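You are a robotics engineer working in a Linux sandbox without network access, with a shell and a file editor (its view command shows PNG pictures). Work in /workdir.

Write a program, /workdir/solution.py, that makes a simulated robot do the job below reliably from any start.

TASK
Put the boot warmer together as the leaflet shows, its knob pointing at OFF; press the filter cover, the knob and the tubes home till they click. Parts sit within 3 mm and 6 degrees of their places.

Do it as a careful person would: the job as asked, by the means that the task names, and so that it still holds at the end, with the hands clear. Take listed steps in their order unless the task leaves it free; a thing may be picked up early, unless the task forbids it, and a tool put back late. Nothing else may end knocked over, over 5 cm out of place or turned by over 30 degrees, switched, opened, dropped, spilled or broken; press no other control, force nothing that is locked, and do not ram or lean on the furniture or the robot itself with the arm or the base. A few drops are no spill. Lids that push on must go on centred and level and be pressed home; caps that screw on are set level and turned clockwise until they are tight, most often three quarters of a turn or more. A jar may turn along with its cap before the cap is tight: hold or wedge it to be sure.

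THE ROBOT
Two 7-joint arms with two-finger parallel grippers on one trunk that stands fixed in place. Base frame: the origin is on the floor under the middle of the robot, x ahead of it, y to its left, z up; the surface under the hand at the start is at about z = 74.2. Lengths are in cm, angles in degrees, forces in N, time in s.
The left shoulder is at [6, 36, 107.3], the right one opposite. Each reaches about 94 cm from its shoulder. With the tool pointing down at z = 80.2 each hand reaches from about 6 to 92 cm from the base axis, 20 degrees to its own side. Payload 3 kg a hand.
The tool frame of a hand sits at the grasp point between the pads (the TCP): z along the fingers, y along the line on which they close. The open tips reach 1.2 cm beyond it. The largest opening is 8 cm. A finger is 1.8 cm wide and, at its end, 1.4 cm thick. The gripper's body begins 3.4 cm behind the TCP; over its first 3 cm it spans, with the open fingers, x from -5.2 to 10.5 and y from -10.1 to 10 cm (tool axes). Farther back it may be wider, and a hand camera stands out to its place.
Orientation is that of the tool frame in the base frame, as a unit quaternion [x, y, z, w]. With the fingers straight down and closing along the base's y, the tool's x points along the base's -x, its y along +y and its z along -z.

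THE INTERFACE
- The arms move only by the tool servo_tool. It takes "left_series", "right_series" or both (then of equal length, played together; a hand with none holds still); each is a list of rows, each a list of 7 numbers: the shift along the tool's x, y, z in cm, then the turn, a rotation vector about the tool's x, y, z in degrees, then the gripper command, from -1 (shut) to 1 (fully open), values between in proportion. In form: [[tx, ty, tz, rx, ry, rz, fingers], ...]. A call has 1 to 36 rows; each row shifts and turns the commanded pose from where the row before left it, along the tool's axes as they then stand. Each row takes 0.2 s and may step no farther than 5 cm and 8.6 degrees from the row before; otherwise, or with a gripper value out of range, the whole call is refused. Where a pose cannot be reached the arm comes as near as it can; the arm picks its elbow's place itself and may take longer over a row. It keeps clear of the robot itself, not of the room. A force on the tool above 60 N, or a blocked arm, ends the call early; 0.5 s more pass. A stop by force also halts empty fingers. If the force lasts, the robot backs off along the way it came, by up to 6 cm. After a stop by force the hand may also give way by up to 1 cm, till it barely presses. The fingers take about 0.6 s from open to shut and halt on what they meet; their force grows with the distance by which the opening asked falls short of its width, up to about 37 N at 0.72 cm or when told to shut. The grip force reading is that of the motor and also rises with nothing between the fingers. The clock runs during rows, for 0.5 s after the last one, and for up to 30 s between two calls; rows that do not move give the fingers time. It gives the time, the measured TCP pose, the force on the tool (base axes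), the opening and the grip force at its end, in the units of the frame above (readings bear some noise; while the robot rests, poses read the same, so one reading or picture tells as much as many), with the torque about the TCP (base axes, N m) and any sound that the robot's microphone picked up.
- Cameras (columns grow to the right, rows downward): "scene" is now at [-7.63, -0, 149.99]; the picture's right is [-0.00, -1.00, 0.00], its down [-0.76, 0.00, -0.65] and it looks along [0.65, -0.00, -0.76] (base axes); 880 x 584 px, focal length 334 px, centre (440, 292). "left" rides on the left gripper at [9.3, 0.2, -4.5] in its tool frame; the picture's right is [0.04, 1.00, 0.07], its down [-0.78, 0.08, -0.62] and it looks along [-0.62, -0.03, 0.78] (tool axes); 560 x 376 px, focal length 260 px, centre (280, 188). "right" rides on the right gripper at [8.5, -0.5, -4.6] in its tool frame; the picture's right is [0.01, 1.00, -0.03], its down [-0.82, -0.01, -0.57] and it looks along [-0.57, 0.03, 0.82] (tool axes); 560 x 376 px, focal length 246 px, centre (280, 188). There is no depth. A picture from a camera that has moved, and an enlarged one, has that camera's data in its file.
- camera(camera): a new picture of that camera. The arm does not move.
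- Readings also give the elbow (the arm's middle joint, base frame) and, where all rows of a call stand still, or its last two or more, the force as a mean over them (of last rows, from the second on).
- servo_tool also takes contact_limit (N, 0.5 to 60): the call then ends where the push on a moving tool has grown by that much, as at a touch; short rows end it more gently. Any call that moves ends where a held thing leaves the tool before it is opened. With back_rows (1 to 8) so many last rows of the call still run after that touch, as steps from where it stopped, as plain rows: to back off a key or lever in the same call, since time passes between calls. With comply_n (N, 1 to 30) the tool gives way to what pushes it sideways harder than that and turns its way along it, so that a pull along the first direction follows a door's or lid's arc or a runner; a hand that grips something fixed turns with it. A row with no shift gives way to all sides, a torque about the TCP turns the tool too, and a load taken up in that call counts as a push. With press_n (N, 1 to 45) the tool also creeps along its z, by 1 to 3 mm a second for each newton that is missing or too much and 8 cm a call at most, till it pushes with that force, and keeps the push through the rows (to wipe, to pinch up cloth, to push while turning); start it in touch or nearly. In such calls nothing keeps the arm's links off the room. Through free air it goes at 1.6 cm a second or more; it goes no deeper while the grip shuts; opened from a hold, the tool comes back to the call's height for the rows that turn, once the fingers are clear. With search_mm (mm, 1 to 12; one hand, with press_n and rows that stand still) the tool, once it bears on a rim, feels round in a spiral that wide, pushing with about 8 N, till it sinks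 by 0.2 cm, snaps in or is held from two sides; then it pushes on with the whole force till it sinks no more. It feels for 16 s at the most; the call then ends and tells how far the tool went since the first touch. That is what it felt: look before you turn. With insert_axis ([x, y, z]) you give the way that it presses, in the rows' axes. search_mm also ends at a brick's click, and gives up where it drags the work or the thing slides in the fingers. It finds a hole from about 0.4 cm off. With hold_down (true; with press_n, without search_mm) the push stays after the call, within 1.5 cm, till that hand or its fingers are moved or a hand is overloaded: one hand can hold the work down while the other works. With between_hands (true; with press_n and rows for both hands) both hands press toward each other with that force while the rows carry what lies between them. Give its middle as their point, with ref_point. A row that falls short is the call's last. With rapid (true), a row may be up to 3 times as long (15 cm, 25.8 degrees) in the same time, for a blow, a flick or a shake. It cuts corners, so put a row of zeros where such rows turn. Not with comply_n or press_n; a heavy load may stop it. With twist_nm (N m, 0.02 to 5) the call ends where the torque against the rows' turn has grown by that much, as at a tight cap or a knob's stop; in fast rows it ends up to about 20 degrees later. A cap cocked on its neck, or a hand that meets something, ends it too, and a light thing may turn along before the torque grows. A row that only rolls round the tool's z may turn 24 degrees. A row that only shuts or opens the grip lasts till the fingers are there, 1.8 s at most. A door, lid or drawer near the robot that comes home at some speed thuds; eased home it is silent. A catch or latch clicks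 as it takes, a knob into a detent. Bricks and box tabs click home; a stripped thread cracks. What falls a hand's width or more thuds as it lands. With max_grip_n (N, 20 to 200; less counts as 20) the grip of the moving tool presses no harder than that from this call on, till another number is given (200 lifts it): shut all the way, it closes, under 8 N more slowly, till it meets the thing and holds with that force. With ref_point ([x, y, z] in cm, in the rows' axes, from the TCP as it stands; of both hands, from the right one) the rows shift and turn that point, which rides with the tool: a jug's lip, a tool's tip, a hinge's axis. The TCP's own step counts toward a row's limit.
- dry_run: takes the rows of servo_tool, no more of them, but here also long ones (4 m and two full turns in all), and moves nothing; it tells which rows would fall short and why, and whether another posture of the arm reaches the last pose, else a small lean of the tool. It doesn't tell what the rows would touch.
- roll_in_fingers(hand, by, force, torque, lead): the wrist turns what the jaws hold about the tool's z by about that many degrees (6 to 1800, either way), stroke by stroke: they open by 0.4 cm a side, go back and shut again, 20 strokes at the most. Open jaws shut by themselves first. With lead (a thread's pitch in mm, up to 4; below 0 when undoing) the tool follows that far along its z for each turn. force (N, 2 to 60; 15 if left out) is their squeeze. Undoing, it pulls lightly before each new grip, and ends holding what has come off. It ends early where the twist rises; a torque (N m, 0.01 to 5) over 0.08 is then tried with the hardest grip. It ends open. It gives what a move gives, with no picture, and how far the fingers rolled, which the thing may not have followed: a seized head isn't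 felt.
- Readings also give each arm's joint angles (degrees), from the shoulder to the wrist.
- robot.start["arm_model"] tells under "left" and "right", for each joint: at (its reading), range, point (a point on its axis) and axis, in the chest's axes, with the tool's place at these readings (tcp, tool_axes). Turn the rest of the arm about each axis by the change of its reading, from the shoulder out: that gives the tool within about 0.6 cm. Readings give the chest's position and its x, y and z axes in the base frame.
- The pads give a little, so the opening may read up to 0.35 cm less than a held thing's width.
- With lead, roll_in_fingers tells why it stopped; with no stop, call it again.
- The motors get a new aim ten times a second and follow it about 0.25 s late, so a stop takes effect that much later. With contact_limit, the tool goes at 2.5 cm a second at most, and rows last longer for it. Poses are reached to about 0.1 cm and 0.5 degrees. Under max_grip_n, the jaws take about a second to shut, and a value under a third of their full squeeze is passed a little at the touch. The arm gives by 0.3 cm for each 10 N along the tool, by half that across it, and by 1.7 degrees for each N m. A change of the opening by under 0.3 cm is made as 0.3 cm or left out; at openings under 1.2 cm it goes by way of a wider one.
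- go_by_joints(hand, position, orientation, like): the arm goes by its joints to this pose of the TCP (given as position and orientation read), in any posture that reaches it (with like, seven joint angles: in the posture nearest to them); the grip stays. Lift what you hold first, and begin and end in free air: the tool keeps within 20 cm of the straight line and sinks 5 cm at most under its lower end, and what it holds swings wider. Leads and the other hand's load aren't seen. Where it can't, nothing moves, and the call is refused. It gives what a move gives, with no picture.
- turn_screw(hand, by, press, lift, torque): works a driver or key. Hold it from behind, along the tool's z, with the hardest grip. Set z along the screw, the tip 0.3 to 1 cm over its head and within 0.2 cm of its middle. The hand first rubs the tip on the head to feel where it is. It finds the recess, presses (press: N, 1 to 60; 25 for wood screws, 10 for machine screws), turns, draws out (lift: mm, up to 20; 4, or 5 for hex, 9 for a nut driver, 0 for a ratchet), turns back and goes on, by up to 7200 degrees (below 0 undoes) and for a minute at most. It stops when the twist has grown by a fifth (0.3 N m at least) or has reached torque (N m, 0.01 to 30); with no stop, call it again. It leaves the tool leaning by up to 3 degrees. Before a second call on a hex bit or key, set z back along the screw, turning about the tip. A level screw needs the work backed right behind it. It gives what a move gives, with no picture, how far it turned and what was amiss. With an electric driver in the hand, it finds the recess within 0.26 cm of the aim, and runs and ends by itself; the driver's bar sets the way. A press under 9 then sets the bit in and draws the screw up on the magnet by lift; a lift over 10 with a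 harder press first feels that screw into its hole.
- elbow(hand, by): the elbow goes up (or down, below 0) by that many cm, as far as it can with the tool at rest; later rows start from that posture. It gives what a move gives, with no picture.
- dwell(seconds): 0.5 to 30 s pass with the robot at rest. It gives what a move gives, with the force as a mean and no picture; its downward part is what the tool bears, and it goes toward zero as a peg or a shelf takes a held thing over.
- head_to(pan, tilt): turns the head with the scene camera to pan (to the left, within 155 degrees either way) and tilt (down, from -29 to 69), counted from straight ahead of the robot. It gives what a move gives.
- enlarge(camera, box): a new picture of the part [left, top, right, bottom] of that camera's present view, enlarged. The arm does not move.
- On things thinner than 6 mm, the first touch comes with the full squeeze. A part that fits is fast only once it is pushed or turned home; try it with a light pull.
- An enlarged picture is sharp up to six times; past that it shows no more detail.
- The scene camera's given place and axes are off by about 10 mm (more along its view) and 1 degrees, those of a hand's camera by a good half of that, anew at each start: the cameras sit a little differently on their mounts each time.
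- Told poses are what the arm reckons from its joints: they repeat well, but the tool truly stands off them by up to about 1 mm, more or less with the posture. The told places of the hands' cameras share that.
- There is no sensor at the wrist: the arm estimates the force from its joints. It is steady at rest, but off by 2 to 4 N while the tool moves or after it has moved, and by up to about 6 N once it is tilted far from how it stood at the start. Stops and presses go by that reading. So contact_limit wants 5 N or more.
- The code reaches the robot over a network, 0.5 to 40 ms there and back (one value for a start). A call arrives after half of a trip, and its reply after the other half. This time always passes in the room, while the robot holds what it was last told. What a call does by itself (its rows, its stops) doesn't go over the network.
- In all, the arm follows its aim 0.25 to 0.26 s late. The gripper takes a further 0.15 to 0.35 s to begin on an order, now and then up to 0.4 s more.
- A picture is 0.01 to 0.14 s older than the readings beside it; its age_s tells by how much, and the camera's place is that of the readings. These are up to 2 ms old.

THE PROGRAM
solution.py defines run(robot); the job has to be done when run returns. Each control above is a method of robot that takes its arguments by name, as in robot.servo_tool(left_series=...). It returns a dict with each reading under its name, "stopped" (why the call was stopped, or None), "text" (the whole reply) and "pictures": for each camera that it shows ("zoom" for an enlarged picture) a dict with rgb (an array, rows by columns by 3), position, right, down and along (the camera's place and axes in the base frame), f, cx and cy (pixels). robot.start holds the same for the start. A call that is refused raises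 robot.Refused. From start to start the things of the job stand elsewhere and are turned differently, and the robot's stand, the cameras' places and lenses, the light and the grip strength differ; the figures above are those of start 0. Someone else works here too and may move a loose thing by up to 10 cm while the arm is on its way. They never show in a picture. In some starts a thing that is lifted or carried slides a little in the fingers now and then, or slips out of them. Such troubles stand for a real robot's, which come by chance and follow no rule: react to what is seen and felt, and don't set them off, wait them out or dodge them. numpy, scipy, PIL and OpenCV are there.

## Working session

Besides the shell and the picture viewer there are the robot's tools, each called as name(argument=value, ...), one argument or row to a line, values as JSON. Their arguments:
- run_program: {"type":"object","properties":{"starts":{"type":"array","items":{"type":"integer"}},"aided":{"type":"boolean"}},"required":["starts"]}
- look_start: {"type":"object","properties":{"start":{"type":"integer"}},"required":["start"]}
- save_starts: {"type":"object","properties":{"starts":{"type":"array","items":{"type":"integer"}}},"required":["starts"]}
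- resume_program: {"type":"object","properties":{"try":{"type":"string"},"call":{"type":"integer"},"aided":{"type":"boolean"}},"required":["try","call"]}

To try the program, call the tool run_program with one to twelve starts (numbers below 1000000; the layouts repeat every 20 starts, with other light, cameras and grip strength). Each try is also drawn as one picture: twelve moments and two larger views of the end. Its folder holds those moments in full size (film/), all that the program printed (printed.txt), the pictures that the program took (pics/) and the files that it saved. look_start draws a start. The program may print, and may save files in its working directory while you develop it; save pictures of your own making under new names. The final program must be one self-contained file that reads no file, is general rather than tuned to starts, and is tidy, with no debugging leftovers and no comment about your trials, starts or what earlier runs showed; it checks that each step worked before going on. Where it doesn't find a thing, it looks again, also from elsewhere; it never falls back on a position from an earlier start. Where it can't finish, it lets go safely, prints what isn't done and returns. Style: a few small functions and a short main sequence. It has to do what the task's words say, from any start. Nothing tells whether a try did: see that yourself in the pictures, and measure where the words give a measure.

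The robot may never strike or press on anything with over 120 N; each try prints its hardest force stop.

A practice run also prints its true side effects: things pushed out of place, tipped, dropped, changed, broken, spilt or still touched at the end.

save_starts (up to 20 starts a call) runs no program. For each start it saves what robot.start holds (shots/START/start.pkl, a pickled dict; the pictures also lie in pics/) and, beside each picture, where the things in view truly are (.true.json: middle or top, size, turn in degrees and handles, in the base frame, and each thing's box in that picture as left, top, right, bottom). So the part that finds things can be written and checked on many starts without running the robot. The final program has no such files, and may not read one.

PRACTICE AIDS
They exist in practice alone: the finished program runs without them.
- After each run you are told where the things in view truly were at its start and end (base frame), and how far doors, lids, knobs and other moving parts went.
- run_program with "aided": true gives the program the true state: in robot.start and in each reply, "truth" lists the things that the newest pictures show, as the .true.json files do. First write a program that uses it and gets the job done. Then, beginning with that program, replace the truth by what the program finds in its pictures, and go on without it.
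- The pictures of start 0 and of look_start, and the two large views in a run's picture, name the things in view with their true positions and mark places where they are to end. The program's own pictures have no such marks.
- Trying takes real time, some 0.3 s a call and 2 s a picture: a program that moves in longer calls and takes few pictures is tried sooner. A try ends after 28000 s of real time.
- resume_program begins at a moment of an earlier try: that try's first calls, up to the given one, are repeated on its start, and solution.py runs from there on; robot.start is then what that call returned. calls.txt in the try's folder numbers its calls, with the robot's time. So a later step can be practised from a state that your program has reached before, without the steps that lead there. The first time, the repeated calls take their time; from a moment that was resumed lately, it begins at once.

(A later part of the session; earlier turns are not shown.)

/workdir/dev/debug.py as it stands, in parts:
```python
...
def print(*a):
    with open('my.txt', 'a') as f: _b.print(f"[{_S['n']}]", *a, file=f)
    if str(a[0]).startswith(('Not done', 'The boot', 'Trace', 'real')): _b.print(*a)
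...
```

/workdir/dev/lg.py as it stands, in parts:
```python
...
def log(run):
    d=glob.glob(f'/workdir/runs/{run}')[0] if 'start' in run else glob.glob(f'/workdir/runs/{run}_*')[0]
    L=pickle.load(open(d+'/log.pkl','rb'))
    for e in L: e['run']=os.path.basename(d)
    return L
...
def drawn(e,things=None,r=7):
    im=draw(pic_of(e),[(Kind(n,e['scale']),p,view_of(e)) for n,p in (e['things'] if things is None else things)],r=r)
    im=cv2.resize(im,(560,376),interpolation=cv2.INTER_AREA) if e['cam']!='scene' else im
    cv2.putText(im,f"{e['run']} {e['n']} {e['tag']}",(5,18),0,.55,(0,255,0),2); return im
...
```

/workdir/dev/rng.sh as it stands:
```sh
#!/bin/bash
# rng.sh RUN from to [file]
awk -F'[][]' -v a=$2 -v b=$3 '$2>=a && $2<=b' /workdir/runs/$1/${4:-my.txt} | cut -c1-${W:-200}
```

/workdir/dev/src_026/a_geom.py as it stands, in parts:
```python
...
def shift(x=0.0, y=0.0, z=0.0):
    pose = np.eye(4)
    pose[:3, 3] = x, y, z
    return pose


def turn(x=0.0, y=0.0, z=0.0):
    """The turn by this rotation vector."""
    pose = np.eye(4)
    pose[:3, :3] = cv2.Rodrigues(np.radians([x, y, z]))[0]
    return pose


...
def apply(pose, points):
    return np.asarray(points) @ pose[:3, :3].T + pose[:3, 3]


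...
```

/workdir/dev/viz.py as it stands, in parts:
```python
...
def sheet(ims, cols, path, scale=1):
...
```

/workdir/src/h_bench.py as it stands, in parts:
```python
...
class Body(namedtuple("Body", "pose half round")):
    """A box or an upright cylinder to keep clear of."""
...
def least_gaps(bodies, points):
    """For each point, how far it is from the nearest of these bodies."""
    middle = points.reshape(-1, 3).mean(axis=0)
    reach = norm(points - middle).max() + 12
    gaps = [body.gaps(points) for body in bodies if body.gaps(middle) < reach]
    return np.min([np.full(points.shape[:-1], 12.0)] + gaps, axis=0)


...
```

run_program(
  starts=[140,141,144,145,147,153,156,159,146,143,142,155],
  aided=true,
)

```text
start 140: the program ran to its end; ended at 830 s after 296 calls; force stops 0; side effects: none; picture: runs/043_start140/film.png
truly, at the start (base frame, cm): boot warmer base middle [64.1, 10.3, 77.6], turned 4.0 degrees; felt filter middle [54.7, 22.7, 75.0], turned 134.0 degrees; drip cup middle [67.7, -8.0, 75.0], turned 165.0 degrees; nozzle middle [58.5, 32.0, 77.5], turned 91.0 degrees; drip cup middle [69.8, -17.0, 75.0], turned 147.0 degrees; nozzle middle [48.4, 5.9, 77.5], turned -45.0 degrees; filter cover middle [56.8, -4.7, 75.3], turned 80.0 degrees; timer knob middle [75.7, 34.0, 75.0], turned -122.0 degrees; air tube middle [62.6, 39.2, 75.9], turned 100.0 degrees; air tube middle [57.6, -16.7, 75.9], turned -58.0 degrees; worn sole brush middle [60.2, 46.4, 76.3], turned -80.0 degrees
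truly, at the end (base frame, cm): boot warmer base middle [64.5, 10.6, 77.6], turned 3.0 degrees; felt filter middle [60.5, 6.9, 79.8], turned -177.0 degrees; drip cup middle [70.0, 14.2, 81.8], turned -131.0 degrees; nozzle middle [70.1, 14.2, 94.8], turned 120.0 degrees; drip cup middle [58.6, 13.7, 81.8], turned 149.0 degrees; nozzle middle [58.6, 13.6, 94.8], turned 16.0 degrees; filter cover middle [60.5, 6.9, 80.1], turned 3.0 degrees; timer knob middle [69.3, 7.1, 79.9], turned 5.0 degrees; air tube middle [70.1, 14.2, 86.0], turned 93.0 degrees; air tube middle [58.6, 13.6, 86.0], turned -73.0 degrees; thumb nut middle [52.3, 66.8, 77.6], turned -89.0 degrees
truly, parts that move: light switch rocker turns from -7 (shut) to 7 (open) degrees: 7 at the start, 7 to 7 on the way, 7 at the end
The boot warmer is put together.
real 907 s, cpu 103

start 141: the program ran to its end; ended at 621 s after 232 calls; force stops 0; side effects: none; picture: runs/043_start141/film.png
truly, at the start (base frame, cm): boot warmer base middle [56.8, -14.4, 77.2], turned -7.0 degrees; felt filter middle [46.9, -28.8, 74.5], turned 38.0 degrees; drip cup middle [38.2, -9.3, 74.4], turned 163.0 degrees; nozzle middle [67.1, 4.5, 77.1], turned 177.0 degrees; drip cup middle [51.5, 18.0, 74.4], turned -166.0 degrees; nozzle middle [30.8, -32.6, 77.1], turned -36.0 degrees; filter cover middle [57.9, -28.3, 74.7], turned -148.0 degrees; timer knob middle [32.1, -11.8, 74.5], turned 118.0 degrees; air tube middle [47.5, 6.4, 75.4], turned -24.0 degrees; air tube middle [39.8, -38.0, 75.4], turned 84.0 degrees; leaflet middle [80.9, -16.2, 87.6], turned -94.0 degrees; worn sole brush middle [54.7, 27.4, 75.7], turned -106.0 degrees; thumb nut middle [63.4, 41.2, 77.0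], turned -112.0 degrees
truly, at the end (base frame, cm): boot warmer base middle [56.5, -13.5, 77.2], turned -2.0 degrees; felt filter middle [51.9, -17.1, 79.5], turned 178.0 degrees; drip cup middle [50.6, -9.7, 81.6], turned 117.0 degrees; nozzle middle [50.6, -9.8, 95.2], turned 100.0 degrees; drip cup middle [62.5, -10.2, 81.6], turned -139.0 degrees; nozzle middle [62.6, -10.2, 95.2], turned -12.0 degrees; filter cover middle [52.0, -17.0, 79.8], turned -2.0 degrees; timer knob middle [61.2, -17.5, 79.5], turned -2.0 degrees; air tube middle [50.6, -9.8, 86.0], turned 90.0 degrees; air tube middle [62.6, -10.2, 86.0], turned -77.0 degrees; thumb nut middle [45.7, 48.2, 77.0], turned -112.0 degrees; boot scraper middle [54.6, 44.7, 78.3], turned -112.0 degrees; new sole brush middle [54.6, 44.7, 76.4], turned -112.0 degrees
The boot warmer is put together.
real 695 s, cpu 83

start 144: the program ran to its end; ended at 934 s after 330 calls; force stops 0; side effects: none; picture: runs/043_start144/film.png
truly, at the start (base frame, cm): boot warmer base middle [66.6, -18.6, 77.5], turned 163.0 degrees; felt filter middle [79.0, 10.9, 74.6], turned 114.0 degrees; drip cup middle [50.0, 15.3, 74.6], turned 49.0 degrees; nozzle middle [67.2, -0.3, 77.4], turned -116.0 degrees; drip cup middle [45.4, -8.4, 74.6], turned -103.0 degrees; nozzle middle [44.1, -25.4, 77.4], turned -170.0 degrees; filter cover middle [56.1, 1.1, 74.9], turned 127.0 degrees; timer knob middle [56.3, -27.2, 74.6], turned -19.0 degrees; air tube middle [61.5, 21.9, 75.6], turned -178.0 degrees; air tube middle [69.5, 10.6, 81.4], turned -86.0 degrees; worn sole brush middle [63.5, 35.4, 75.9], turned -89.0 degrees; boot scraper middle [64.3, 53.7, 78.6], turned -90.0 degrees
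truly, at the end (base frame, cm): boot warmer base middle [66.9, -18.5, 77.5], turned 164.0 degrees; felt filter middle [72.4, -16.0, 80.0], turned 164.0 degrees; drip cup middle [72.0, -23.8, 82.2], turned -5.0 degrees; nozzle middle [72.1, -23.8, 96.5], turned -152.0 degrees; drip cup middle [59.9, -20.4, 82.2], turned -157.0 degrees; nozzle middle [59.8, -20.3, 96.5], turned -112.0 degrees; filter cover middle [72.4, -16.0, 80.2], turned -16.0 degrees; timer knob middle [63.1, -13.2, 80.0], turned 165.0 degrees; air tube middle [72.0, -23.8, 86.8], turned 135.0 degrees; air tube middle [59.8, -20.3, 86.8], turned -124.0 degrees; thumb nut middle [54.4, 53.6, 77.2], turned -90.0 degrees
truly, parts that move: light switch rocker turns from -7 (shut) to 7 (open) degrees: 7 at the start, 7 to 7 on the way, 7 at the end
The boot warmer is put together.
real 947 s, cpu 140

start 145: the program ran to its end; ended at 616 s after 234 calls; force stops 0; side effects: none; picture: runs/043_start145/film.png
truly, at the start (base frame, cm): boot warmer base middle [58.4, 2.9, 78.2], turned 8.0 degrees; felt filter middle [45.7, 21.9, 75.5], turned 98.0 degrees; drip cup middle [66.2, -12.5, 75.5], turned -156.0 degrees; nozzle middle [69.0, 26.0, 78.1], turned 9.0 degrees; drip cup middle [71.4, -28.4, 75.5], turned 75.0 degrees; nozzle middle [42.6, -13.3, 78.1], turned 85.0 degrees; filter cover middle [56.6, -14.7, 75.7], turned -2.0 degrees; timer knob middle [54.2, 22.2, 75.5], turned -58.0 degrees; air tube middle [72.8, -11.8, 76.4], turned -73.0 degrees; air tube middle [56.7, -27.4, 76.4], turned -30.0 degrees; worn sole brush middle [55.3, 34.7, 76.8], turned -94.0 degrees
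truly, at the end (base frame, cm): boot warmer base middle [58.2, 2.9, 78.2], turned 8.0 degrees; felt filter middle [54.4, -1.2, 80.5], turned 8.0 degrees; drip cup middle [51.9, 5.4, 82.5], turned -159.0 degrees; nozzle middle [63.6, 7.1, 95.9], turned -15.0 degrees; drip cup middle [63.6, 7.0, 82.5], turned 99.0 degrees; nozzle middle [51.9, 5.5, 95.9], turned 153.0 degrees; filter cover middle [54.4, -1.3, 80.7], turned 8.0 degrees; timer knob middle [63.5, -0.2, 80.5], turned 7.0 degrees; air tube middle [51.9, 5.5, 86.8], turned -126.0 degrees; air tube middle [63.6, 7.1, 86.8], turned -82.0 degrees; thumb nut middle [44.8, 54.7, 78.2], turned -88.0 degrees; boot scraper middle [54.9, 55.0, 79.6], turned -88.0 degrees; new sole brush middle [54.9, 55.0, 77.6], turned -88.0 degrees
The boot warmer is put together.
real 698 s, cpu 92

start 147: the program ran to its end; ended at 682 s after 272 calls; force stops 0; side effects: none; picture: runs/043_start147/film.png
truly, at the start (base frame, cm): boot warmer base middle [67.6, 0.8, 77.8], turned -132.0 degrees; felt filter middle [46.0, 10.5, 75.1], turned 57.0 degrees; drip cup middle [48.0, -6.3, 75.0], turned 148.0 degrees; nozzle middle [54.3, 7.9, 77.7], turned -36.0 degrees; drip cup middle [67.1, -21.5, 75.0], turned -24.0 degrees; nozzle middle [60.7, -23.1, 77.7], turned 7.0 degrees; filter cover middle [65.6, 28.9, 75.3], turned 140.0 degrees; timer knob middle [76.2, -18.6, 75.1], turned -98.0 degrees; air tube middle [53.3, 28.4, 75.9], turned -92.0 degrees; air tube middle [49.7, -20.9, 75.9], turned 142.0 degrees; worn sole brush middle [66.0, 40.8, 76.3], turned -107.0 degrees
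truly, at the end (base frame, cm): boot warmer base middle [67.5, 0.9, 77.8], turned -132.0 degrees; felt filter middle [67.7, 6.5, 80.1], turned 48.0 degrees; drip cup middle [66.1, -5.9, 82.1], turned 168.0 degrees; nozzle middle [66.1, -5.9, 95.6], turned -63.0 degrees; drip cup middle [74.1, 3.0, 82.1], turned 85.0 degrees; nozzle middle [74.0, 3.0, 95.6], turned 42.0 degrees; filter cover middle [67.6, 6.5, 80.3], turned 48.0 degrees; timer knob middle [61.4, -0.2, 80.1], turned -131.0 degrees; air tube middle [66.1, -5.9, 86.4], turned 93.0 degrees; air tube middle [74.0, 3.0, 86.4], turned -102.0 degrees; thumb nut middle [52.4, 62.8, 77.7], turned -102.0 degrees
truly, parts that move: light switch rocker turns from -7 (shut) to 7 (open) degrees: 7 at the start, 7 to 7 on the way, 7 at the end
The boot warmer is put together.
real 736 s, cpu 90

start 153: the program ran to its end; ended at 697 s after 256 calls; force stops 0; side effects: none; picture: runs/043_start153/film.png
truly, at the start (base frame, cm): boot warmer base middle [62.7, 3.3, 77.6], turned -82.0 degrees; felt filter middle [57.5, 19.9, 74.9], turned 55.0 degrees; drip cup middle [44.8, 14.6, 74.9], turned -64.0 degrees; nozzle middle [60.3, 29.1, 77.6], turned -97.0 degrees; drip cup middle [50.0, -23.4, 74.9], turned -149.0 degrees; nozzle middle [74.8, 6.5, 77.6], turned 125.0 degrees; filter cover middle [47.4, -6.0, 75.2], turned -158.0 degrees; timer knob middle [53.7, -12.3, 74.9], turned -98.0 degrees; air tube middle [70.1, 27.4, 75.8], turned -171.0 degrees; air tube middle [66.4, -18.5, 75.8], turned 73.0 degrees; worn sole brush middle [50.4, 37.6, 76.2], turned -82.0 degrees; boot scraper middle [49.8, 57.9, 78.9], turned -63.0 degrees; thumb nut middle [41.0, 53.4, 77.5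], turned -63.0 degrees; new sole brush middle [49.8, 57.9, 77.0], turned -63.0 degrees; thumb nut middle [58.7, 62.4, 77.5], turned -63.0 degrees; leaflet middle [90.9, 0.0, 86.8], turned -80.0 degrees
truly, at the end (base frame, cm): boot warmer base middle [62.6, 3.2, 77.6], turned -85.0 degrees; felt filter middle [58.6, 7.2, 80.0], turned 95.0 degrees; drip cup middle [66.7, -2.5, 82.0], turned -84.0 degrees; nozzle middle [66.7, -2.5, 95.6], turned -158.0 degrees; drip cup middle [65.5, 9.5, 82.0], turned -126.0 degrees; nozzle middle [65.6, 9.5, 95.6], turned 87.0 degrees; filter cover middle [58.6, 7.1, 80.2], turned -84.0 degrees; timer knob middle [59.2, -2.0, 80.0], turned -84.0 degrees; air tube middle [65.5, 9.5, 86.4], turned 63.0 degrees; air tube middle [66.7, -2.5, 86.4], turned -84.0 degrees; thumb nut middle [41.0, 53.4, 77.5], turned -63.0 degrees; boot scraper middle [49.8, 57.9, 78.9], turned -63.0 degrees; new sole brush middle [49.8, 57.9, 77.0], turned -63.0 degrees; worn sole brush middle [50.4, 37.6, 76.2], turned -82.0 degrees; thumb nut middle [58.7, 62.4, 77.5], turned -63.0 degrees
truly, parts that move: light switch rocker turns from -7 (shut) to 7 (open) degrees: 7 at the start, 7 to 7 on the way, 7 at the end
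The boot warmer is put together.
real 797 s, cpu 99

start 156: the program ran to its end; ended at 586 s after 231 calls; force stops 0; side effects: none; picture: runs/043_start156/film.png
truly, at the start (base frame, cm): boot warmer base middle [60.6, -19.8, 77.0], turned -95.0 degrees; felt filter middle [43.3, 21.8, 74.4], turned -154.0 degrees; drip cup middle [38.9, -14.8, 74.3], turned 150.0 degrees; nozzle middle [64.0, 12.1, 76.9], turned 156.0 degrees; drip cup middle [45.2, -20.7, 74.3], turned -19.0 degrees; nozzle middle [45.4, -13.3, 76.9], turned 133.0 degrees; filter cover middle [47.3, -31.2, 74.6], turned 97.0 degrees; timer knob middle [43.6, 9.0, 74.4], turned -99.0 degrees; air tube middle [53.3, -1.7, 75.2], turned 84.0 degrees; air tube middle [65.4, -40.0, 75.2], turned 35.0 degrees; leaflet middle [86.5, -4.2, 86.6], turned -91.0 degrees; worn sole brush middle [55.6, 30.0, 75.6], turned -96.0 degrees
truly, at the end (base frame, cm): boot warmer base middle [60.8, -20.0, 77.0], turned -95.0 degrees; felt filter middle [57.7, -15.5, 79.3], turned -95.0 degrees; drip cup middle [64.7, -14.5, 81.3], turned -139.0 degrees; nozzle middle [64.7, -14.4, 94.5], turned 154.0 degrees; drip cup middle [63.8, -26.1, 81.3], turned 65.0 degrees; nozzle middle [63.7, -26.1, 94.5], turned 143.0 degrees; filter cover middle [57.6, -15.5, 79.5], turned 85.0 degrees; timer knob middle [56.7, -24.4, 79.3], turned -95.0 degrees; air tube middle [64.7, -14.5, 85.5], turned -95.0 degrees; air tube middle [63.7, -26.1, 85.5], turned -95.0 degrees; thumb nut middle [52.0, 48.5, 76.9], turned -101.0 degrees; boot scraper middle [61.6, 46.6, 78.3], turned -101.0 degrees
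The boot warmer is put together.
real 656 s, cpu 76

start 159: the program ran to its end; ended at 702 s after 267 calls; force stops 0; side effects: none; picture: runs/043_start159/film.png
truly, at the start (base frame, cm): boot warmer base middle [62.1, -9.0, 78.2], turned -102.0 degrees; felt filter middle [62.9, 9.2, 75.5], turned 105.0 degrees; drip cup middle [74.3, -16.8, 75.5], turned -103.0 degrees; nozzle middle [50.6, 10.0, 78.1], turned -9.0 degrees; drip cup middle [59.2, -30.2, 75.5], turned -98.0 degrees; nozzle middle [71.6, -39.8, 78.1], turned 30.0 degrees; filter cover middle [49.4, -8.8, 75.8], turned -7.0 degrees; timer knob middle [57.3, 20.8, 75.5], turned 96.0 degrees; air tube middle [76.5, 12.9, 76.4], turned -68.0 degrees; air tube middle [44.5, -33.7, 76.4], turned 142.0 degrees; worn sole brush middle [58.6, 27.3, 76.9], turned -90.0 degrees; boot scraper middle [56.5, 45.2, 79.6], turned -81.0 degrees; new sole brush middle [56.5, 45.2, 77.6], turned -81.0 degrees; thumb nut middle [46.7, 43.7, 78.2], turned -81.0 degrees; thumb nut middle [66.4, 46.8, 78.2], turned -81.0 degrees; leaflet middle [87.7, -13.4, 87.1], turned -88.0 degrees
truly, at the end (base frame, cm): boot warmer base middle [62.1, -9.0, 78.2], turned -102.0 degrees; felt filter middle [59.6, -4.1, 80.4], turned 78.0 degrees; drip cup middle [66.7, -4.2, 82.4], turned -60.0 degrees; nozzle middle [64.2, -15.4, 95.5], turned -52.0 degrees; drip cup middle [64.3, -15.4, 82.4], turned -71.0 degrees; nozzle middle [66.7, -4.1, 95.5], turned 112.0 degrees; filter cover middle [59.6, -4.2, 80.6], turned 78.0 degrees; timer knob middle [57.5, -12.8, 80.4], turned -101.0 degrees; air tube middle [64.2, -15.4, 86.6], turned -72.0 degrees; air tube middle [66.7, -4.1, 86.6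], turned -87.0 degrees; thumb nut middle [46.7, 43.7, 78.2], turned -81.0 degrees; boot scraper middle [56.5, 45.2, 79.6], turned -81.0 degrees; new sole brush middle [56.5, 45.2, 77.6], turned -81.0 degrees
truly, parts that move: light switch rocker turns from -7 (shut) to 7 (open) degrees: 7 at the start, 7 to 7 on the way, 7 at the end
The boot warmer is put together.
real 759 s, cpu 100

start 146: the program ran to its end; ended at 1000 s after 339 calls; force stops 0; side effects: none; picture: runs/043_start146/film.png
truly, at the start (base frame, cm): boot warmer base middle [65.6, -13.8, 76.7], turned -79.0 degrees; felt filter middle [52.4, 1.4, 74.0], turned -59.0 degrees; drip cup middle [82.3, 11.1, 74.0], turned -63.0 degrees; nozzle middle [64.2, 2.9, 76.7], turned -158.0 degrees; drip cup middle [72.1, -44.9, 74.0], turned -111.0 degrees; nozzle middle [48.1, -30.5, 76.7], turned -119.0 degrees; filter cover middle [63.1, -42.2, 74.3], turned 111.0 degrees; timer knob middle [82.8, -25.9, 74.0], turned 25.0 degrees; air tube middle [81.6, -8.5, 74.9], turned -17.0 degrees; air tube middle [66.4, -31.3, 74.9], turned -104.0 degrees; worn sole brush middle [70.9, 22.1, 75.2], turned -70.0 degrees; thumb nut middle [55.6, 34.5, 76.5], turned -68.0 degrees; boot scraper middle [64.5, 38.0, 77.8], turned -68.0 degrees; new sole brush middle [64.5, 38.0, 76.0], turned -68.0 degrees; thumb nut middle [73.5, 41.6, 76.5], turned -68.0 degrees
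truly, at the end (base frame, cm): boot warmer base middle [65.6, -13.9, 76.7], turned -79.0 degrees; felt filter middle [61.2, -10.2, 79.1], turned -79.0 degrees; drip cup middle [67.9, -7.2, 81.2], turned -114.0 degrees; nozzle middle [70.2, -19.1, 94.9], turned -146.0 degrees; drip cup middle [70.3, -19.1, 81.2], turned -114.0 degrees; nozzle middle [67.9, -7.2, 94.9], turned -86.0 degrees; filter cover middle [61.1, -10.2, 79.4], turned 101.0 degrees; timer knob middle [62.7, -19.4, 79.1], turned -79.0 degrees; air tube middle [70.2, -19.2, 85.6], turned 100.0 degrees; air tube middle [67.9, -7.2, 85.6], turned 147.0 degrees
truly, parts that move: light switch rocker turns from -7 (shut) to 7 (open) degrees: 7 at the start, 7 to 7 on the way, 7 at the end
The boot warmer is put together.
real 1037 s, cpu 209

start 143: the program ran to its end; ended at 839 s after 298 calls; force stops 0; side effects: none; picture: runs/043_start143/film.png
truly, at the start (base frame, cm): boot warmer base middle [66.4, -16.6, 77.0], turned -93.0 degrees; felt filter middle [63.1, 7.5, 74.2], turned -130.0 degrees; drip cup middle [48.5, -38.6, 74.1], turned 119.0 degrees; nozzle middle [57.3, 16.5, 76.9], turned -128.0 degrees; drip cup middle [80.8, -25.4, 74.1], turned 111.0 degrees; nozzle middle [81.0, -12.4, 76.9], turned 53.0 degrees; filter cover middle [50.1, -16.1, 74.4], turned -161.0 degrees; timer knob middle [51.8, -5.9, 74.2], turned 132.0 degrees; air tube middle [77.1, 11.1, 75.1], turned 54.0 degrees; air tube middle [70.3, -38.9, 75.1], turned 21.0 degrees
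truly, at the end (base frame, cm): boot warmer base middle [68.2, -10.0, 77.0], turned -92.0 degrees; felt filter middle [64.6, -5.3, 79.4], turned -93.0 degrees; drip cup middle [72.1, -3.9, 81.5], turned 115.0 degrees; nozzle middle [72.1, -3.9, 95.5], turned -130.0 degrees; drip cup middle [71.6, -16.3, 81.5], turned 46.0 degrees; nozzle middle [71.6, -16.2, 95.5], turned 99.0 degrees; filter cover middle [64.6, -5.3, 79.6], turned 88.0 degrees; timer knob middle [64.1, -14.8, 79.4], turned -92.0 degrees; air tube middle [71.6, -16.3, 86.0], turned -167.0 degrees; air tube middle [72.1, -3.9, 86.0], turned -92.0 degrees; thumb nut middle [55.8, 44.7, 76.7], turned -98.0 degrees
truly, parts that move: light switch rocker turns from -7 (shut) to 7 (open) degrees: 7 at the start, 7 to 7 on the way, 7 at the end
The boot warmer is put together.
real 886 s, cpu 128

start 142: the program ran to its end; ended at 753 s after 287 calls; force stops 0; side effects: none; picture: runs/043_start142/film.png
truly, at the start (base frame, cm): boot warmer base middle [62.0, -18.8, 78.1], turned -109.0 degrees; felt filter middle [54.0, 6.2, 75.3], turned -147.0 degrees; drip cup middle [56.2, -41.7, 75.3], turned 75.0 degrees; nozzle middle [65.3, 10.6, 78.0], turned -53.0 degrees; drip cup middle [74.6, -24.0, 75.3], turned -8.0 degrees; nozzle middle [45.4, -9.4, 78.0], turned 17.0 degrees; filter cover middle [43.3, -18.0, 75.6], turned -92.0 degrees; timer knob middle [73.0, -36.9, 75.3], turned 93.0 degrees; air tube middle [76.5, 3.6, 76.2], turned -8.0 degrees; air tube middle [45.5, -39.5, 76.2], turned 124.0 degrees; worn sole brush middle [63.7, 23.3, 76.6], turned -93.0 degrees
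truly, at the end (base frame, cm): boot warmer base middle [62.0, -18.8, 78.1], turned -109.0 degrees; felt filter middle [59.9, -13.4, 80.4], turned -109.0 degrees; drip cup middle [63.4, -25.8, 82.6], turned 120.0 degrees; nozzle middle [67.4, -14.1, 96.3], turned -86.0 degrees; drip cup middle [67.4, -14.1, 82.6], turned 47.0 degrees; nozzle middle [63.4, -25.7, 96.3], turned 12.0 degrees; filter cover middle [59.9, -13.4, 80.7], turned -109.0 degrees; timer knob middle [56.7, -22.1, 80.5], turned -108.0 degrees; air tube middle [63.4, -25.7, 87.0], turned 179.0 degrees; air tube middle [67.3, -14.1, 87.0], turned -79.0 degrees; thumb nut middle [50.2, 44.4, 78.0], turned -95.0 degrees; boot scraper middle [60.3, 43.4, 79.4], turned -95.0 degrees
truly, parts that move: light switch rocker turns from -7 (shut) to 7 (open) degrees: 7 at the start, 7 to 7 on the way, 7 at the end
The boot warmer is put together.
real 801 s, cpu 99

start 155: the program ran to its end; ended at 742 s after 285 calls; force stops 0; side effects: none; picture: runs/043_start155/film.png
truly, at the start (base frame, cm): boot warmer base middle [48.0, -14.7, 78.0], turned -17.0 degrees; felt filter middle [30.5, 3.3, 75.0], turned -45.0 degrees; drip cup middle [48.5, 13.0, 75.0], turned 69.0 degrees; nozzle middle [44.4, 0.8, 77.9], turned 58.0 degrees; drip cup middle [39.9, -34.9, 75.0], turned -80.0 degrees; nozzle middle [33.4, -26.7, 77.9], turned -142.0 degrees; filter cover middle [29.2, -13.3, 75.3], turned 58.0 degrees; timer knob middle [25.4, -40.0, 75.0], turned 71.0 degrees; air tube middle [61.3, 9.0, 76.0], turned 130.0 degrees; air tube middle [46.7, -27.1, 82.0], turned 26.0 degrees; worn sole brush middle [52.7, 22.5, 76.2], turned -87.0 degrees; boot scraper middle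 [49.5, 39.6, 78.9], turned -97.0 degrees; thumb nut middle [39.7, 40.7, 77.5], turned -97.0 degrees
truly, at the end (base frame, cm): boot warmer base middle [47.8, -14.6, 78.0], turned -17.0 degrees; felt filter middle [42.2, -17.0, 80.5], turned -17.0 degrees; drip cup middle [55.1, -12.8, 82.8], turned 66.0 degrees; nozzle middle [42.8, -9.0, 97.5], turned 59.0 degrees; drip cup middle [42.7, -9.0, 82.8], turned -128.0 degrees; nozzle middle [55.2, -13.0, 97.5], turned -55.0 degrees; filter cover middle [42.1, -17.0, 80.8], turned -17.0 degrees; timer knob middle [51.6, -20.2, 80.5], turned -18.0 degrees; air tube middle [55.2, -12.9, 87.5], turned 65.0 degrees; air tube middle [42.7, -9.0, 87.5], turned 68.0 degrees; thumb nut middle [39.7, 40.7, 77.5], turned -97.0 degrees; boot scraper middle [49.5, 39.6, 78.9], turned -97.0 degrees; new sole brush middle [49.5, 39.6, 77.0], turned -97.0 degrees
truly, parts that move: light switch rocker turns from -7 (shut) to 7 (open) degrees: 7 at the start, 7 to 7 on the way, 7 at the end
The boot warmer is put together.
real 793 s, cpu 98
```

```bash
cd /workdir && dev/sum.sh 043
```

```text
== 043_start140
<39 missing [felt]> 55:felL7 ok 75:covR0  ok 102:knoL0 srch  ok 133:nozL15>away 146:tubR45  ok 183:tubL26 srch  ok 223:cupR0 srch ok 240:cupL0 ok 261:nozR0 ok 277:nozR15 ok 295 The boot warmer is put together. 296 VERDICT [] clicks 4 296 real 907 s, cpu 103
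== 043_start141
47:felL0 ok 70:covR15 ok 88:knoL0 ok 106:tubR45 ok 132:tubL30 ok 160:cupL0 srch ok 181:cupR15 ok 197:nozL0 ok 213:nozL30 ok 231 The boot warmer is put together. 232 VERDICT [] clicks 4 232 real 695 s, cpu 83
== 043_start142
49:felR0 ok 69:covR0 !71 the cover does not lie as it was seen. <74 bad [cover err [0.12 0.77 0.03]]> 74:covL0  ok 102:knoR0  ok 127:cupR0>away 141:tubR30  ok 177:tubL15 srch  ok 219:cupR0 ok 236:cupR0 ok 252:nozR0 ok 270:nozR0 ok 286 The boot warmer is put together. 287 VERDICT [] clicks 4 287 real 801 s, cpu 99
== 043_start143
59:nozR0>away 72:felR7 ok 91:covR15 srch  ok 120:knoR0  ok 144:cupR0>away 158:nozR0>away 172:tubR45 ok 201:tubL15 ok 230:cupR0 ok 245:cupR0 ok 263:nozR0 ok 280:nozR0 ok 297 The boot warmer is put together. 298 VERDICT [] clicks 4 298 real 886 s, cpu 128
== 043_start144
<41 missing [felt]> <50 missing [felt] bad [cup err [0.77 0.16 0.03], tube err [ 0.78 -0.13  0.04], tube err [0.97> <55 bad [cup err [0.77 0.16 0.03], tube err [ 0.78 -0.13  0.04], tube err [0.97 0.16 0.01]]> 55:tubL0>away (62 servo_tool l {} stopped in row 3 (left hand): the held thing left the tool []) <66 bad [cup err [0.77 0.16 0.03], tube err [0.97 0.16 0.01], tube err [1.1  0.04 0.01], felt > 66:felL22 <90 bad [cup err [0.77 0.16 0.03], tube err [0.97 0.16 0.01], tube err [1.1  0.04 0.01]]> ok 91:covR0  ok 120:knoR30  ok 144:tubL45 !150 the hand met something over the tube. 157:tubL45 !163 the hand met something over the tube. 170:tubL30 !176 the hand met something over the tube. 183:tubL15 <198 bad [cup err [0.77 0.16 0.03], tube err [0.97 0.13 0.01]]> <213 bad [cover err [ 0.44 -0.1   0.04], cup err [0.77 0.16 0.03], tube err [0.97 0.13 0.01]]> ok 214:tubL45 <228 bad [cover err [ 0.44 -0.1   0.04], cup err [0.77 0.16 0.03]]> srch <244 bad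 [cup err [0.77 0.16 0.03]]> ok 245:cupR0 (252 servo_tool r {} stopped in row 5 (right hand): the held thing left the tool []) 264:cupR0 ok 280:cupR0 ok 295:nozR0 ok 312:nozL0 ok 329 The boot warmer is put together. 330 VERDICT [] clicks 4 330 real 947 s, cpu 140
== 043_start145
47:felR0 ok 67:covR0 ok 84:knoR0  ok 112:tubR45 ok 139:tubL0 ok 167:cupR0 ok 184:cupR0 ok 202:nozL0 ok 217:nozL0 ok 233 The boot warmer is put together. 234 VERDICT [] clicks 4 234 real 698 s, cpu 92
== 043_start146
46:felR0 ok 65:covR0 ok 84:knoR0 ok 104:PUSH tube [0.56 2.95 0.  ] 115:tubR20>away 129:tubR15  ok 168:tubR31 !171 the tube does not lie as it was seen. 175:tubR31 !178 the tube does not lie as it was seen. 182:tubR38 (190 servo_tool r {} stopped in row 5 (right hand): the held thing left the tool ['heard: thud']) 195:tubR30 !198 the tube does not lie as it was seen. 202:tubR30 !205 the tube does not lie as it was seen. 209:tubR7>away 222:tubR45  ok 260:cupR0 ok 276:cupL15 ok 295:nozR0 ok 311:nozR0 (317 servo_tool r {} stopped in row 5 (right hand): the held thing left the tool []) 321:nozR0 ok 338 The boot warmer is put together. 339 VERDICT [] clicks 4 339 real 1037 s, cpu 209
== 043_start147
54:felL30 ok 73:covL0 ok 91:knoR0  !107 the knob does not sit right. 108:knoR0  ok 132:tubL45 ok 162:tubR45 ok 192:cupL0 ok 209:cupR15 ok 226:nozR0 ok 244:nozR0 (251 servo_tool r {} stopped in row 4 (right hand): the held thing left the tool ['heard: thud']) 255:nozR0 ok 271 The boot warmer is put together. 272 VERDICT [] clicks 4 272 real 736 s, cpu 90
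== 043_start153
50:felR0 ok 70:covR0 ok 88:knoL0  ok 114:nozL0>away 127:tubR30 ok 156:tubL15 ok 184:cupR0 ok 201:cupL0 srch ok 221:nozL0 ok 238:nozL0 ok 255 The boot warmer is put together. 256 VERDICT [] clicks 4 256 real 797 s, cpu 99
== 043_start155
<39 bad [base err [-0.   -0.13  0.55]]> 50:felL0 !61 the felt does not sit well in the fingers. 64:felL0 ok 83:PUSH cover [-1.6  -2.54 -0.  ] 92:covL7 srch  ok 127:knoR45>away 140:knoR15  ok 164:tubL0 ok 183:tubL30 ok 210:cupR0 ok 230:cupL15 srch ok 248:nozL0 ok 265:nozL0 ok 284 The boot warmer is put together. 285 VERDICT [] clicks 4 285 real 793 s, cpu 98
== 043_start156
47:felR0 ok 67:covR0 ok 85:knoR0 ok 102:tubR45  ok 140:tubR45 ok 164:cupL0 ok 181:cupR0 ok 196:nozR0 ok 212:nozR0 ok 230 The boot warmer is put together. 231 VERDICT [] clicks 4 231 real 656 s, cpu 76
== 043_start159
49:felL0 ok 68:covL15  ok 97:knoL15  ok 124:cupR7>away 139:tubR45 ok 165:tubR30 ok 196:cupR0 ok 212:cupR0 ok 229:nozR0 ok 246:nozR0 !248 the nozzle does not lie as it was seen. 250:nozR0 ok 266 The boot warmer is put together. 267 VERDICT [] clicks 4 267 real 759 s, cpu 100
```

```bash
cd /workdir && W=200 dev/rng.sh 043_start144 144 192; W=200 dev/rng.sh 043_start144 145 150 mycalls.txt;  W=200 dev/rng.sh 043_start144 172 176 mycalls.txt; W=200 dev/rng.sh 043_start144 185 189 mycalls.txt; echo; W=200 dev/rng.sh 043_start146 168 232; echo; W=200 dev/rng.sh 043_start147 91 131
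```

```text
[144]  sighted knob scene s0.82 shown 1.00 off [0.   0.03 0.31] [-1.4  1.9  0. ] err [ 0.11 -0.06  0.29] tilt 2.3/0 yaw -0.7
[144]  inspect True
[144] PICK tube left cost 7.5 lean 45 [62.47 22.06 75.61] to seat
[146]  close s0.69 moved [-0.95 -0.18  0.  ] err [ 0.02 -0.02  0.01] tilt 90.0/90
[150] Setback: the hand met something over the tube.
[153]  sighted tube scene s0.13 shown 0.72 off [ 0.   -0.22  2.71] [ 0.1 -1.  -0. ] err [ -3.45 -43.34  13.86] tilt 1.0/90
[154]  sighted tube scene s0.02 shown 0.23 off [0.   0.02 2.11] [-0.1  0.1  0. ] err [ -2.   -42.16  13.27] tilt 0.1/90
[156]  sighted tube right s0.29 shown 0.75 off [0.   0.18 1.7 ] [7.4 1.9 0.1] err [ -2.   -42.    12.85] tilt 7.7/90
[157] look_round missing [] bad ['cup err [0.77 0.16 0.03] tilt 0.0/0', 'tube err [1.1  0.04 0.01] tilt 90.0/90', 'tube err [0.98 0.14 0.01] tilt 90.0/90'] clutter 0
[157] PICK tube left cost 7.5 lean 45 [62.48 22.04 75.61] to seat
[159]  close s0.72 moved [-0.98 -0.13  0.  ] err [-0.    0.01  0.01] tilt 90.0/90
[163] Setback: the hand met something over the tube.
[166]  sighted tube scene s0.12 shown 0.72 off [ 0.   -0.2   2.73] [-0.3 -0.4  0. ] err [ -3.45 -43.32  13.88] tilt 0.5/90
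[167]  sighted tube scene s0.02 shown 0.23 off [ 0.   -0.05  2.35] [ 0.1 -0.  -0. ] err [ -2.   -42.23  13.5 ] tilt 0.1/90
[169]  sighted tube right s0.23 shown 0.75 off [0.   0.1  1.86] [3.6 0.2 0.1] err [ -2.   -42.07  13.01] tilt 3.6/90
[170] look_round missing [] bad ['cup err [0.77 0.16 0.03] tilt 0.0/0', 'tube err [1.1  0.04 0.01] tilt 90.0/90', 'tube err [0.97 0.15 0.01] tilt 90.0/90'] clutter 0
[170] PICK tube left cost 9.1 lean 30 [62.47 22.05 75.61] to seat
[172]  close s0.72 moved [-0.98  0.01  0.  ] err [-0.01  0.15  0.01] tilt 90.0/90
[176] Setback: the hand met something over the tube.
[179]  sighted tube scene s0.12 shown 0.72 off [ 0.   -0.15  2.75] [ 0.  -0.4 -0. ] err [ -3.45 -43.27  13.9 ] tilt 0.4/90
[180]  sighted tube scene s0.02 shown 0.23 off [ 0.   -0.    2.18] [-0.   0.1 -0. ] err [ -2.   -42.18  13.33] tilt 0.1/90
[182]  sighted tube right s0.22 shown 0.75 off [0.   0.3  1.93] [3.  0.4 0.2] err [ -2.   -41.87  13.08] tilt 3.0/90
[183] look_round missing [] bad ['cup err [0.77 0.16 0.03] tilt 0.0/0', 'tube err [1.1  0.04 0.01] tilt 90.0/90', 'tube err [0.97 0.13 0.01] tilt 90.0/90'] clutter 0
[183] PICK tube left cost 10.6 lean 15 [76.2  19.24 75.61] to seat
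[187]  close s0.63 moved [-1.12 -0.07  0.  ] err [-0.01 -0.02  0.01] tilt 90.0/90
[145] t=425.8 servo_tool l {}  [] pos [62.29, 27.58, 82.1] F [2.0, 0.8, -0.1] w 5.26
[146] t=None enlarge left
[147] t=427.5 servo_tool l {}  [] pos [61.38, 27.42, 81.27] F [3.3, 0.4, 0.8] w 5.26
[148] t=429.7 servo_tool l {'contact_limit': 8} hand): the force on the tool changed by as much as was asked [] pos [61.3, 27.35, 78.5] F [2.2, 0.6, 1.0] w 5.26
[149] t=431.4 servo_tool l {}  [] pos [61.3, 27.36, 78.51] F [2.3, 0.6, 0.8] w 5.97
[150] t=432.6 servo_tool l {}  [] pos [61.26, 27.34, 82.18] F [2.0, -0.6, -1.1] w 5.97
[172] t=None enlarge left
[173] t=517.2 servo_tool l {}  [] pos [61.29, 27.57, 81.21] F [2.0, 0.4, 0.0] w 5.26
[174] t=520.0 servo_tool l {'contact_limit': 8} hand): the force on the tool changed by as much as was asked [] pos [61.34, 27.49, 76.72] F [1.5, 0.6, 1.0] w 5.26
[175] t=521.2 servo_tool l {}  [] pos [61.29, 27.5, 76.74] F [1.9, 0.4, 0.5] w 5.97
[176] t=522.5 servo_tool l {}  [] pos [61.21, 27.49, 82.21] F [1.3, -0.6, -1.5] w 5.97
[185] t=564.2 servo_tool l {}  [] pos [76.12, 19.42, 81.92] F [0.8, -0.2, -0.4] w 5.26
[186] t=565.0 servo_tool l {}  [] pos [76.17, 19.18, 82.27] F [0.7, 0.7, -1.8] w 5.26
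[187] t=None enlarge left
[188] t=567.0 servo_tool l {}  [] pos [75.14, 19.24, 81.22] F [1.6, 0.3, -0.9] w 5.26
[189] t=569.9 servo_tool l {'contact_limit': 8}  [] pos [75.06, 19.16, 75.64] F [1.0, -1.6, 0.7] w 5.26

[168]  sighted tube scene s0.88 shown 0.68 off [ 0.   -0.04 -0.06] [-0.2  0.2  0. ] err [-0.01 -0.01 -0.05] tilt 0.3/0
[168]  inspect True
[168] PICK tube right cost 14.2 lean 31 [ 66.21 -31.24  74.99] to seat
[171]  close s0.00 moved [0. 0. 0.] err [-0.19  0.06  0.09] tilt 90.0/90
[171] Setback: the tube does not lie as it was seen.
[175]  sighted tube scene s0.21 shown 0.68 off [0.   0.06 0.58] [ 0.1 -1.3  0.2] err [-2.26 11.97  0.59] tilt 1.3/0
[175] PICK tube right cost 14.2 lean 31 [ 66.21 -31.23  74.99] to seat
[178]  close s0.00 moved [0. 0. 0.] err [-0.19  0.07  0.09] tilt 90.0/90
[178] Setback: the tube does not lie as it was seen.
[182]  sighted tube scene s0.22 shown 0.68 off [0.   0.07 0.6 ] [ 0.4 -1.3  0.4] err [-2.26 11.98  0.61] tilt 1.3/0
[182] PICK tube right cost 15.7 lean 38 [ 66.21 -31.25  74.99] to seat
[186]  close s0.89 moved [ 0.11 -0.13  0.  ] err [-0.08 -0.09  0.09] tilt 90.0/90
[190] ! servo_tool r {} stopped in row 5 (right hand): the held thing left the tool ['heard: thud'] pos [71.21, -32.7, 82.1] F [-0.1, -1.2, -0.8] w 0.0
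[191] Setback: the tube slipped.
[195]  sighted tube scene s0.22 shown 0.68 off [0.   0.06 0.59] [ 0.2 -1.2  0.5] err [-2.26 11.98  0.6 ] tilt 1.3/0
[195] PICK tube right cost 13.0 lean 30 [ 67.93 -29.3   74.99] to seat
[198]  close s0.00 moved [0. 0. 0.] err [-0.17 -0.    0.09] tilt 90.0/90
[198] Setback: the tube does not lie as it was seen.
[202]  sighted tube scene s0.22 shown 0.68 off [0.   0.06 0.58] [ 0.2 -1.3  0.2] err [-2.26 11.97  0.6 ] tilt 1.3/0
[202] PICK tube right cost 18.3 lean 30 [ 67.93 -29.31  74.99] to seat
[205]  close s0.00 moved [0. 0. 0.] err [-0.17 -0.01  0.09] tilt 90.0/90
[205] Setback: the tube does not lie as it was seen.
[209]  sighted tube scene s0.21 shown 0.68 off [0.   0.03 0.58] [ 0.1 -1.6  0.1] err [-2.26 11.94  0.59] tilt 1.6/0
[209] PICK tube right cost 8.5 lean 7 [ 67.91 -29.3   74.99] AWAY
[212]  close s0.84 moved [0.12 0.02 0.  ] err [-0.06  0.02  0.09] tilt 90.0/90
[222] PICK tube right cost 7.7 lean 45 [ 59.61 -38.01  75.  ] to seat
[224]  close s0.86 moved [-0.16 -0.11  0.  ] err [-0.06 -0.02  0.1 ] tilt 90.1/90
[232]  hold s0.87 w 3.4 slid [-0.19 -0.09  0.09] [ 0.01 -0.01 -0.05] err [ 0.1  -0.07  0.09] tilt 0.3/180
[232]  seat s0.00 False

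[91]  sighted cover scene s0.98 shown 1.00 off [0.   0.08 0.03] [-0.1  0.4  0.3] err [0.07 0.17 0.05] tilt 0.4/0 yaw -0.9
[91]  inspect True
[91] PICK knob right cost 3.5 lean 0 [ 75.61 -18.84  75.1 ] to seat
[94]  close s0.74 moved [0.63 0.31 0.  ] err [0.04 0.07 0.  ] tilt 0.0/0 yaw -0.2
[100]  hold s0.89 w 2.7 slid [-0.04  0.01 -0.  ] [-0.  0. -0.] err [0.19 0.04 0.06] tilt 0.4/0 yaw -0.1
[100]  seat s0.73 (array([ 0.11, -0.11, -0.04]), array([ 0.  , -0.03,  0.57]))
[102]  lowered [0.04 0.04 0.25]
[107]  sighted knob scene s0.86 shown 1.00 off [0.   0.04 0.22] [  0.1   0.7 -12.6] err [0.01 0.18 0.1 ] tilt 0.7/0 yaw 0.2
[107]  inspect False
[107] Setback: the knob does not sit right.
[108] PICK knob right cost 3.4 lean 0 [61.51 -0.02 80.3 ] to seat
[110]  close s0.84 moved [-0.03 -0.06  0.05] err [-0.02  0.12  0.14] tilt 0.9/0 yaw -0.2
[116]  hold s0.87 w 2.62 slid [ 0.02 -0.02  0.03] [ 0.01  0.02 -0.01] err [0.07 0.06 0.08] tilt 0.3/2 yaw -1.2
[116]  seat s0.85 (array([-0.04,  0.  , -0.02]), array([ 0.03, -0.02,  0.64]))
[118]  lowered [-0.03 -0.01  0.25]
[124]  sighted knob scene s0.85 shown 1.00 off [0.   0.13 0.24] [0.2 0.5 1.2] err [0.03 0.2  0.12] tilt 0.6/0 yaw -0.7
[127] ! servo_tool r {'press_n': 30}  ['heard: snap'] pos [61.48, -0.19, 82.22] F [-2.2, -5.1, 30.1] w 1.33
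[129]  pressed True
[129]  inspect False
```

```bash
cd /workdir/dev && python3 - <<'EOF'
from lg import *
L=log('043_start144'); ims=[cv2.resize(drawn(e),(560,376),interpolation=cv2.INTER_AREA) for e in L if e['n'] in (157,146)]
L=log('043_start146'); ims+=[cv2.resize(drawn(e),(560,376),interpolation=cv2.INTER_AREA) for e in L if e['n'] in (171,186,198,205)]
sheet(ims,3,'/tmp/v.png')
import collections
for r in sorted(glob.glob('/workdir/runs/04[23]_*')):
    L=log(os.path.basename(r)); R=[e for e in L if e['tag']=='round']
    out=[]
    e=R[min(3,len(R)-1)]
    for t in e['truth']:
        if t['name'] in ('worn sole brush','boot scraper'):
            cl=[Body(*x) for x in e['clutter']]
            pts=apply(shift(*t['centre'])@turn(z=t['yaw']),np.array(list(itertools.product((-.4,0,.4),(-.4,0,.4),[.5])))*t['size'])
            out.append((t['name'][:4],t['size'],round(least_gaps(cl,pts).max(),1)))
    print(os.path.basename(r),[len(e['clutter']) for e in R[:6]],out)
EOF
```

```text
042_start102 [12, 13, 13, 12, 11, 9] [('boot', [20.8, 25.7, 9.9], np.float64(12.0))]
042_start103 [10, 11, 11, 11, 9, 9] []
042_start106 [17, 17, 16, 20, 14, 17] []
042_start108 [10, 7, 10, 6, 7, 9] [('worn', [4.9, 22.6, 4.2], np.float64(1.2))]
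042_start109 [11, 12, 13, 11, 11, 12] [('boot', [20.3, 25.2, 9.7], np.float64(12.0))]
042_start110 [7, 9, 9, 9, 9, 7] [('boot', [19.8, 24.5, 9.4], np.float64(4.6))]
042_start111 [15, 16, 13, 13, 12, 15] [('boot', [19.5, 24.2, 9.3], np.float64(4.7))]
042_start112 [10, 14, 11, 12, 11, 11] [('boot', [19.7, 24.5, 9.4], np.float64(4.2))]
042_start114 [10, 11, 9, 9, 9, 10] [('boot', [20.8, 25.8, 9.9], np.float64(12.0)), ('worn', [5.2, 23.8, 4.4], np.float64(-0.6))]
042_start117 [8, 8, 8, 8, 10, 15] [('boot', [20.6, 25.5, 9.8], np.float64(5.0)), ('worn', [5.1, 23.5, 4.3], np.float64(1.4))]
042_start118 [11, 11, 13, 13, 10, 13] [('boot', [20.0, 24.7, 9.5], np.float64(12.0))]
042_start135 [10, 8, 9, 9, 10, 11] [('boot', [20.2, 25.0, 9.6], np.float64(12.0))]
043_start140 [8, 7, 9, 7, 8, 8] []
043_start141 [7, 9, 7, 7, 6, 8] [('boot', [19.7, 24.4, 9.4], np.float64(12.0))]
043_start142 [13, 14, 13, 14, 14, 16] [('boot', [20.8, 25.7, 9.9], np.float64(12.0))]
043_start143 [5, 7, 11, 7, 11, 10] []
043_start144 [0, 0, 0, 0, 0, 0] []
043_start145 [15, 18, 15, 14, 15, 14] [('boot', [20.7, 25.6, 9.8], np.float64(4.9))]
043_start146 [14, 14, 12, 12, 15, 14] []
043_start147 [8, 8, 7, 5, 7, 9] [('boot', [20.1, 24.9, 9.6], np.float64(12.0))]
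043_start153 [9, 9, 10, 10, 10, 9] [('boot', [20.4, 25.3, 9.7], np.float64(11.7)), ('worn', [5.1, 23.4, 4.3], np.float64(-0.7))]
043_start155 [7, 9, 9, 8, 8, 10] [('boot', [20.2, 25.0, 9.6], np.float64(12.0))]
043_start156 [5, 5, 5, 5, 7, 5] [('boot', [20.0, 24.7, 9.5], np.float64(12.0))]
043_start159 [8, 9, 9, 8, 8, 8] [('boot', [20.6, 25.5, 9.8], np.float64(12.0))]
```

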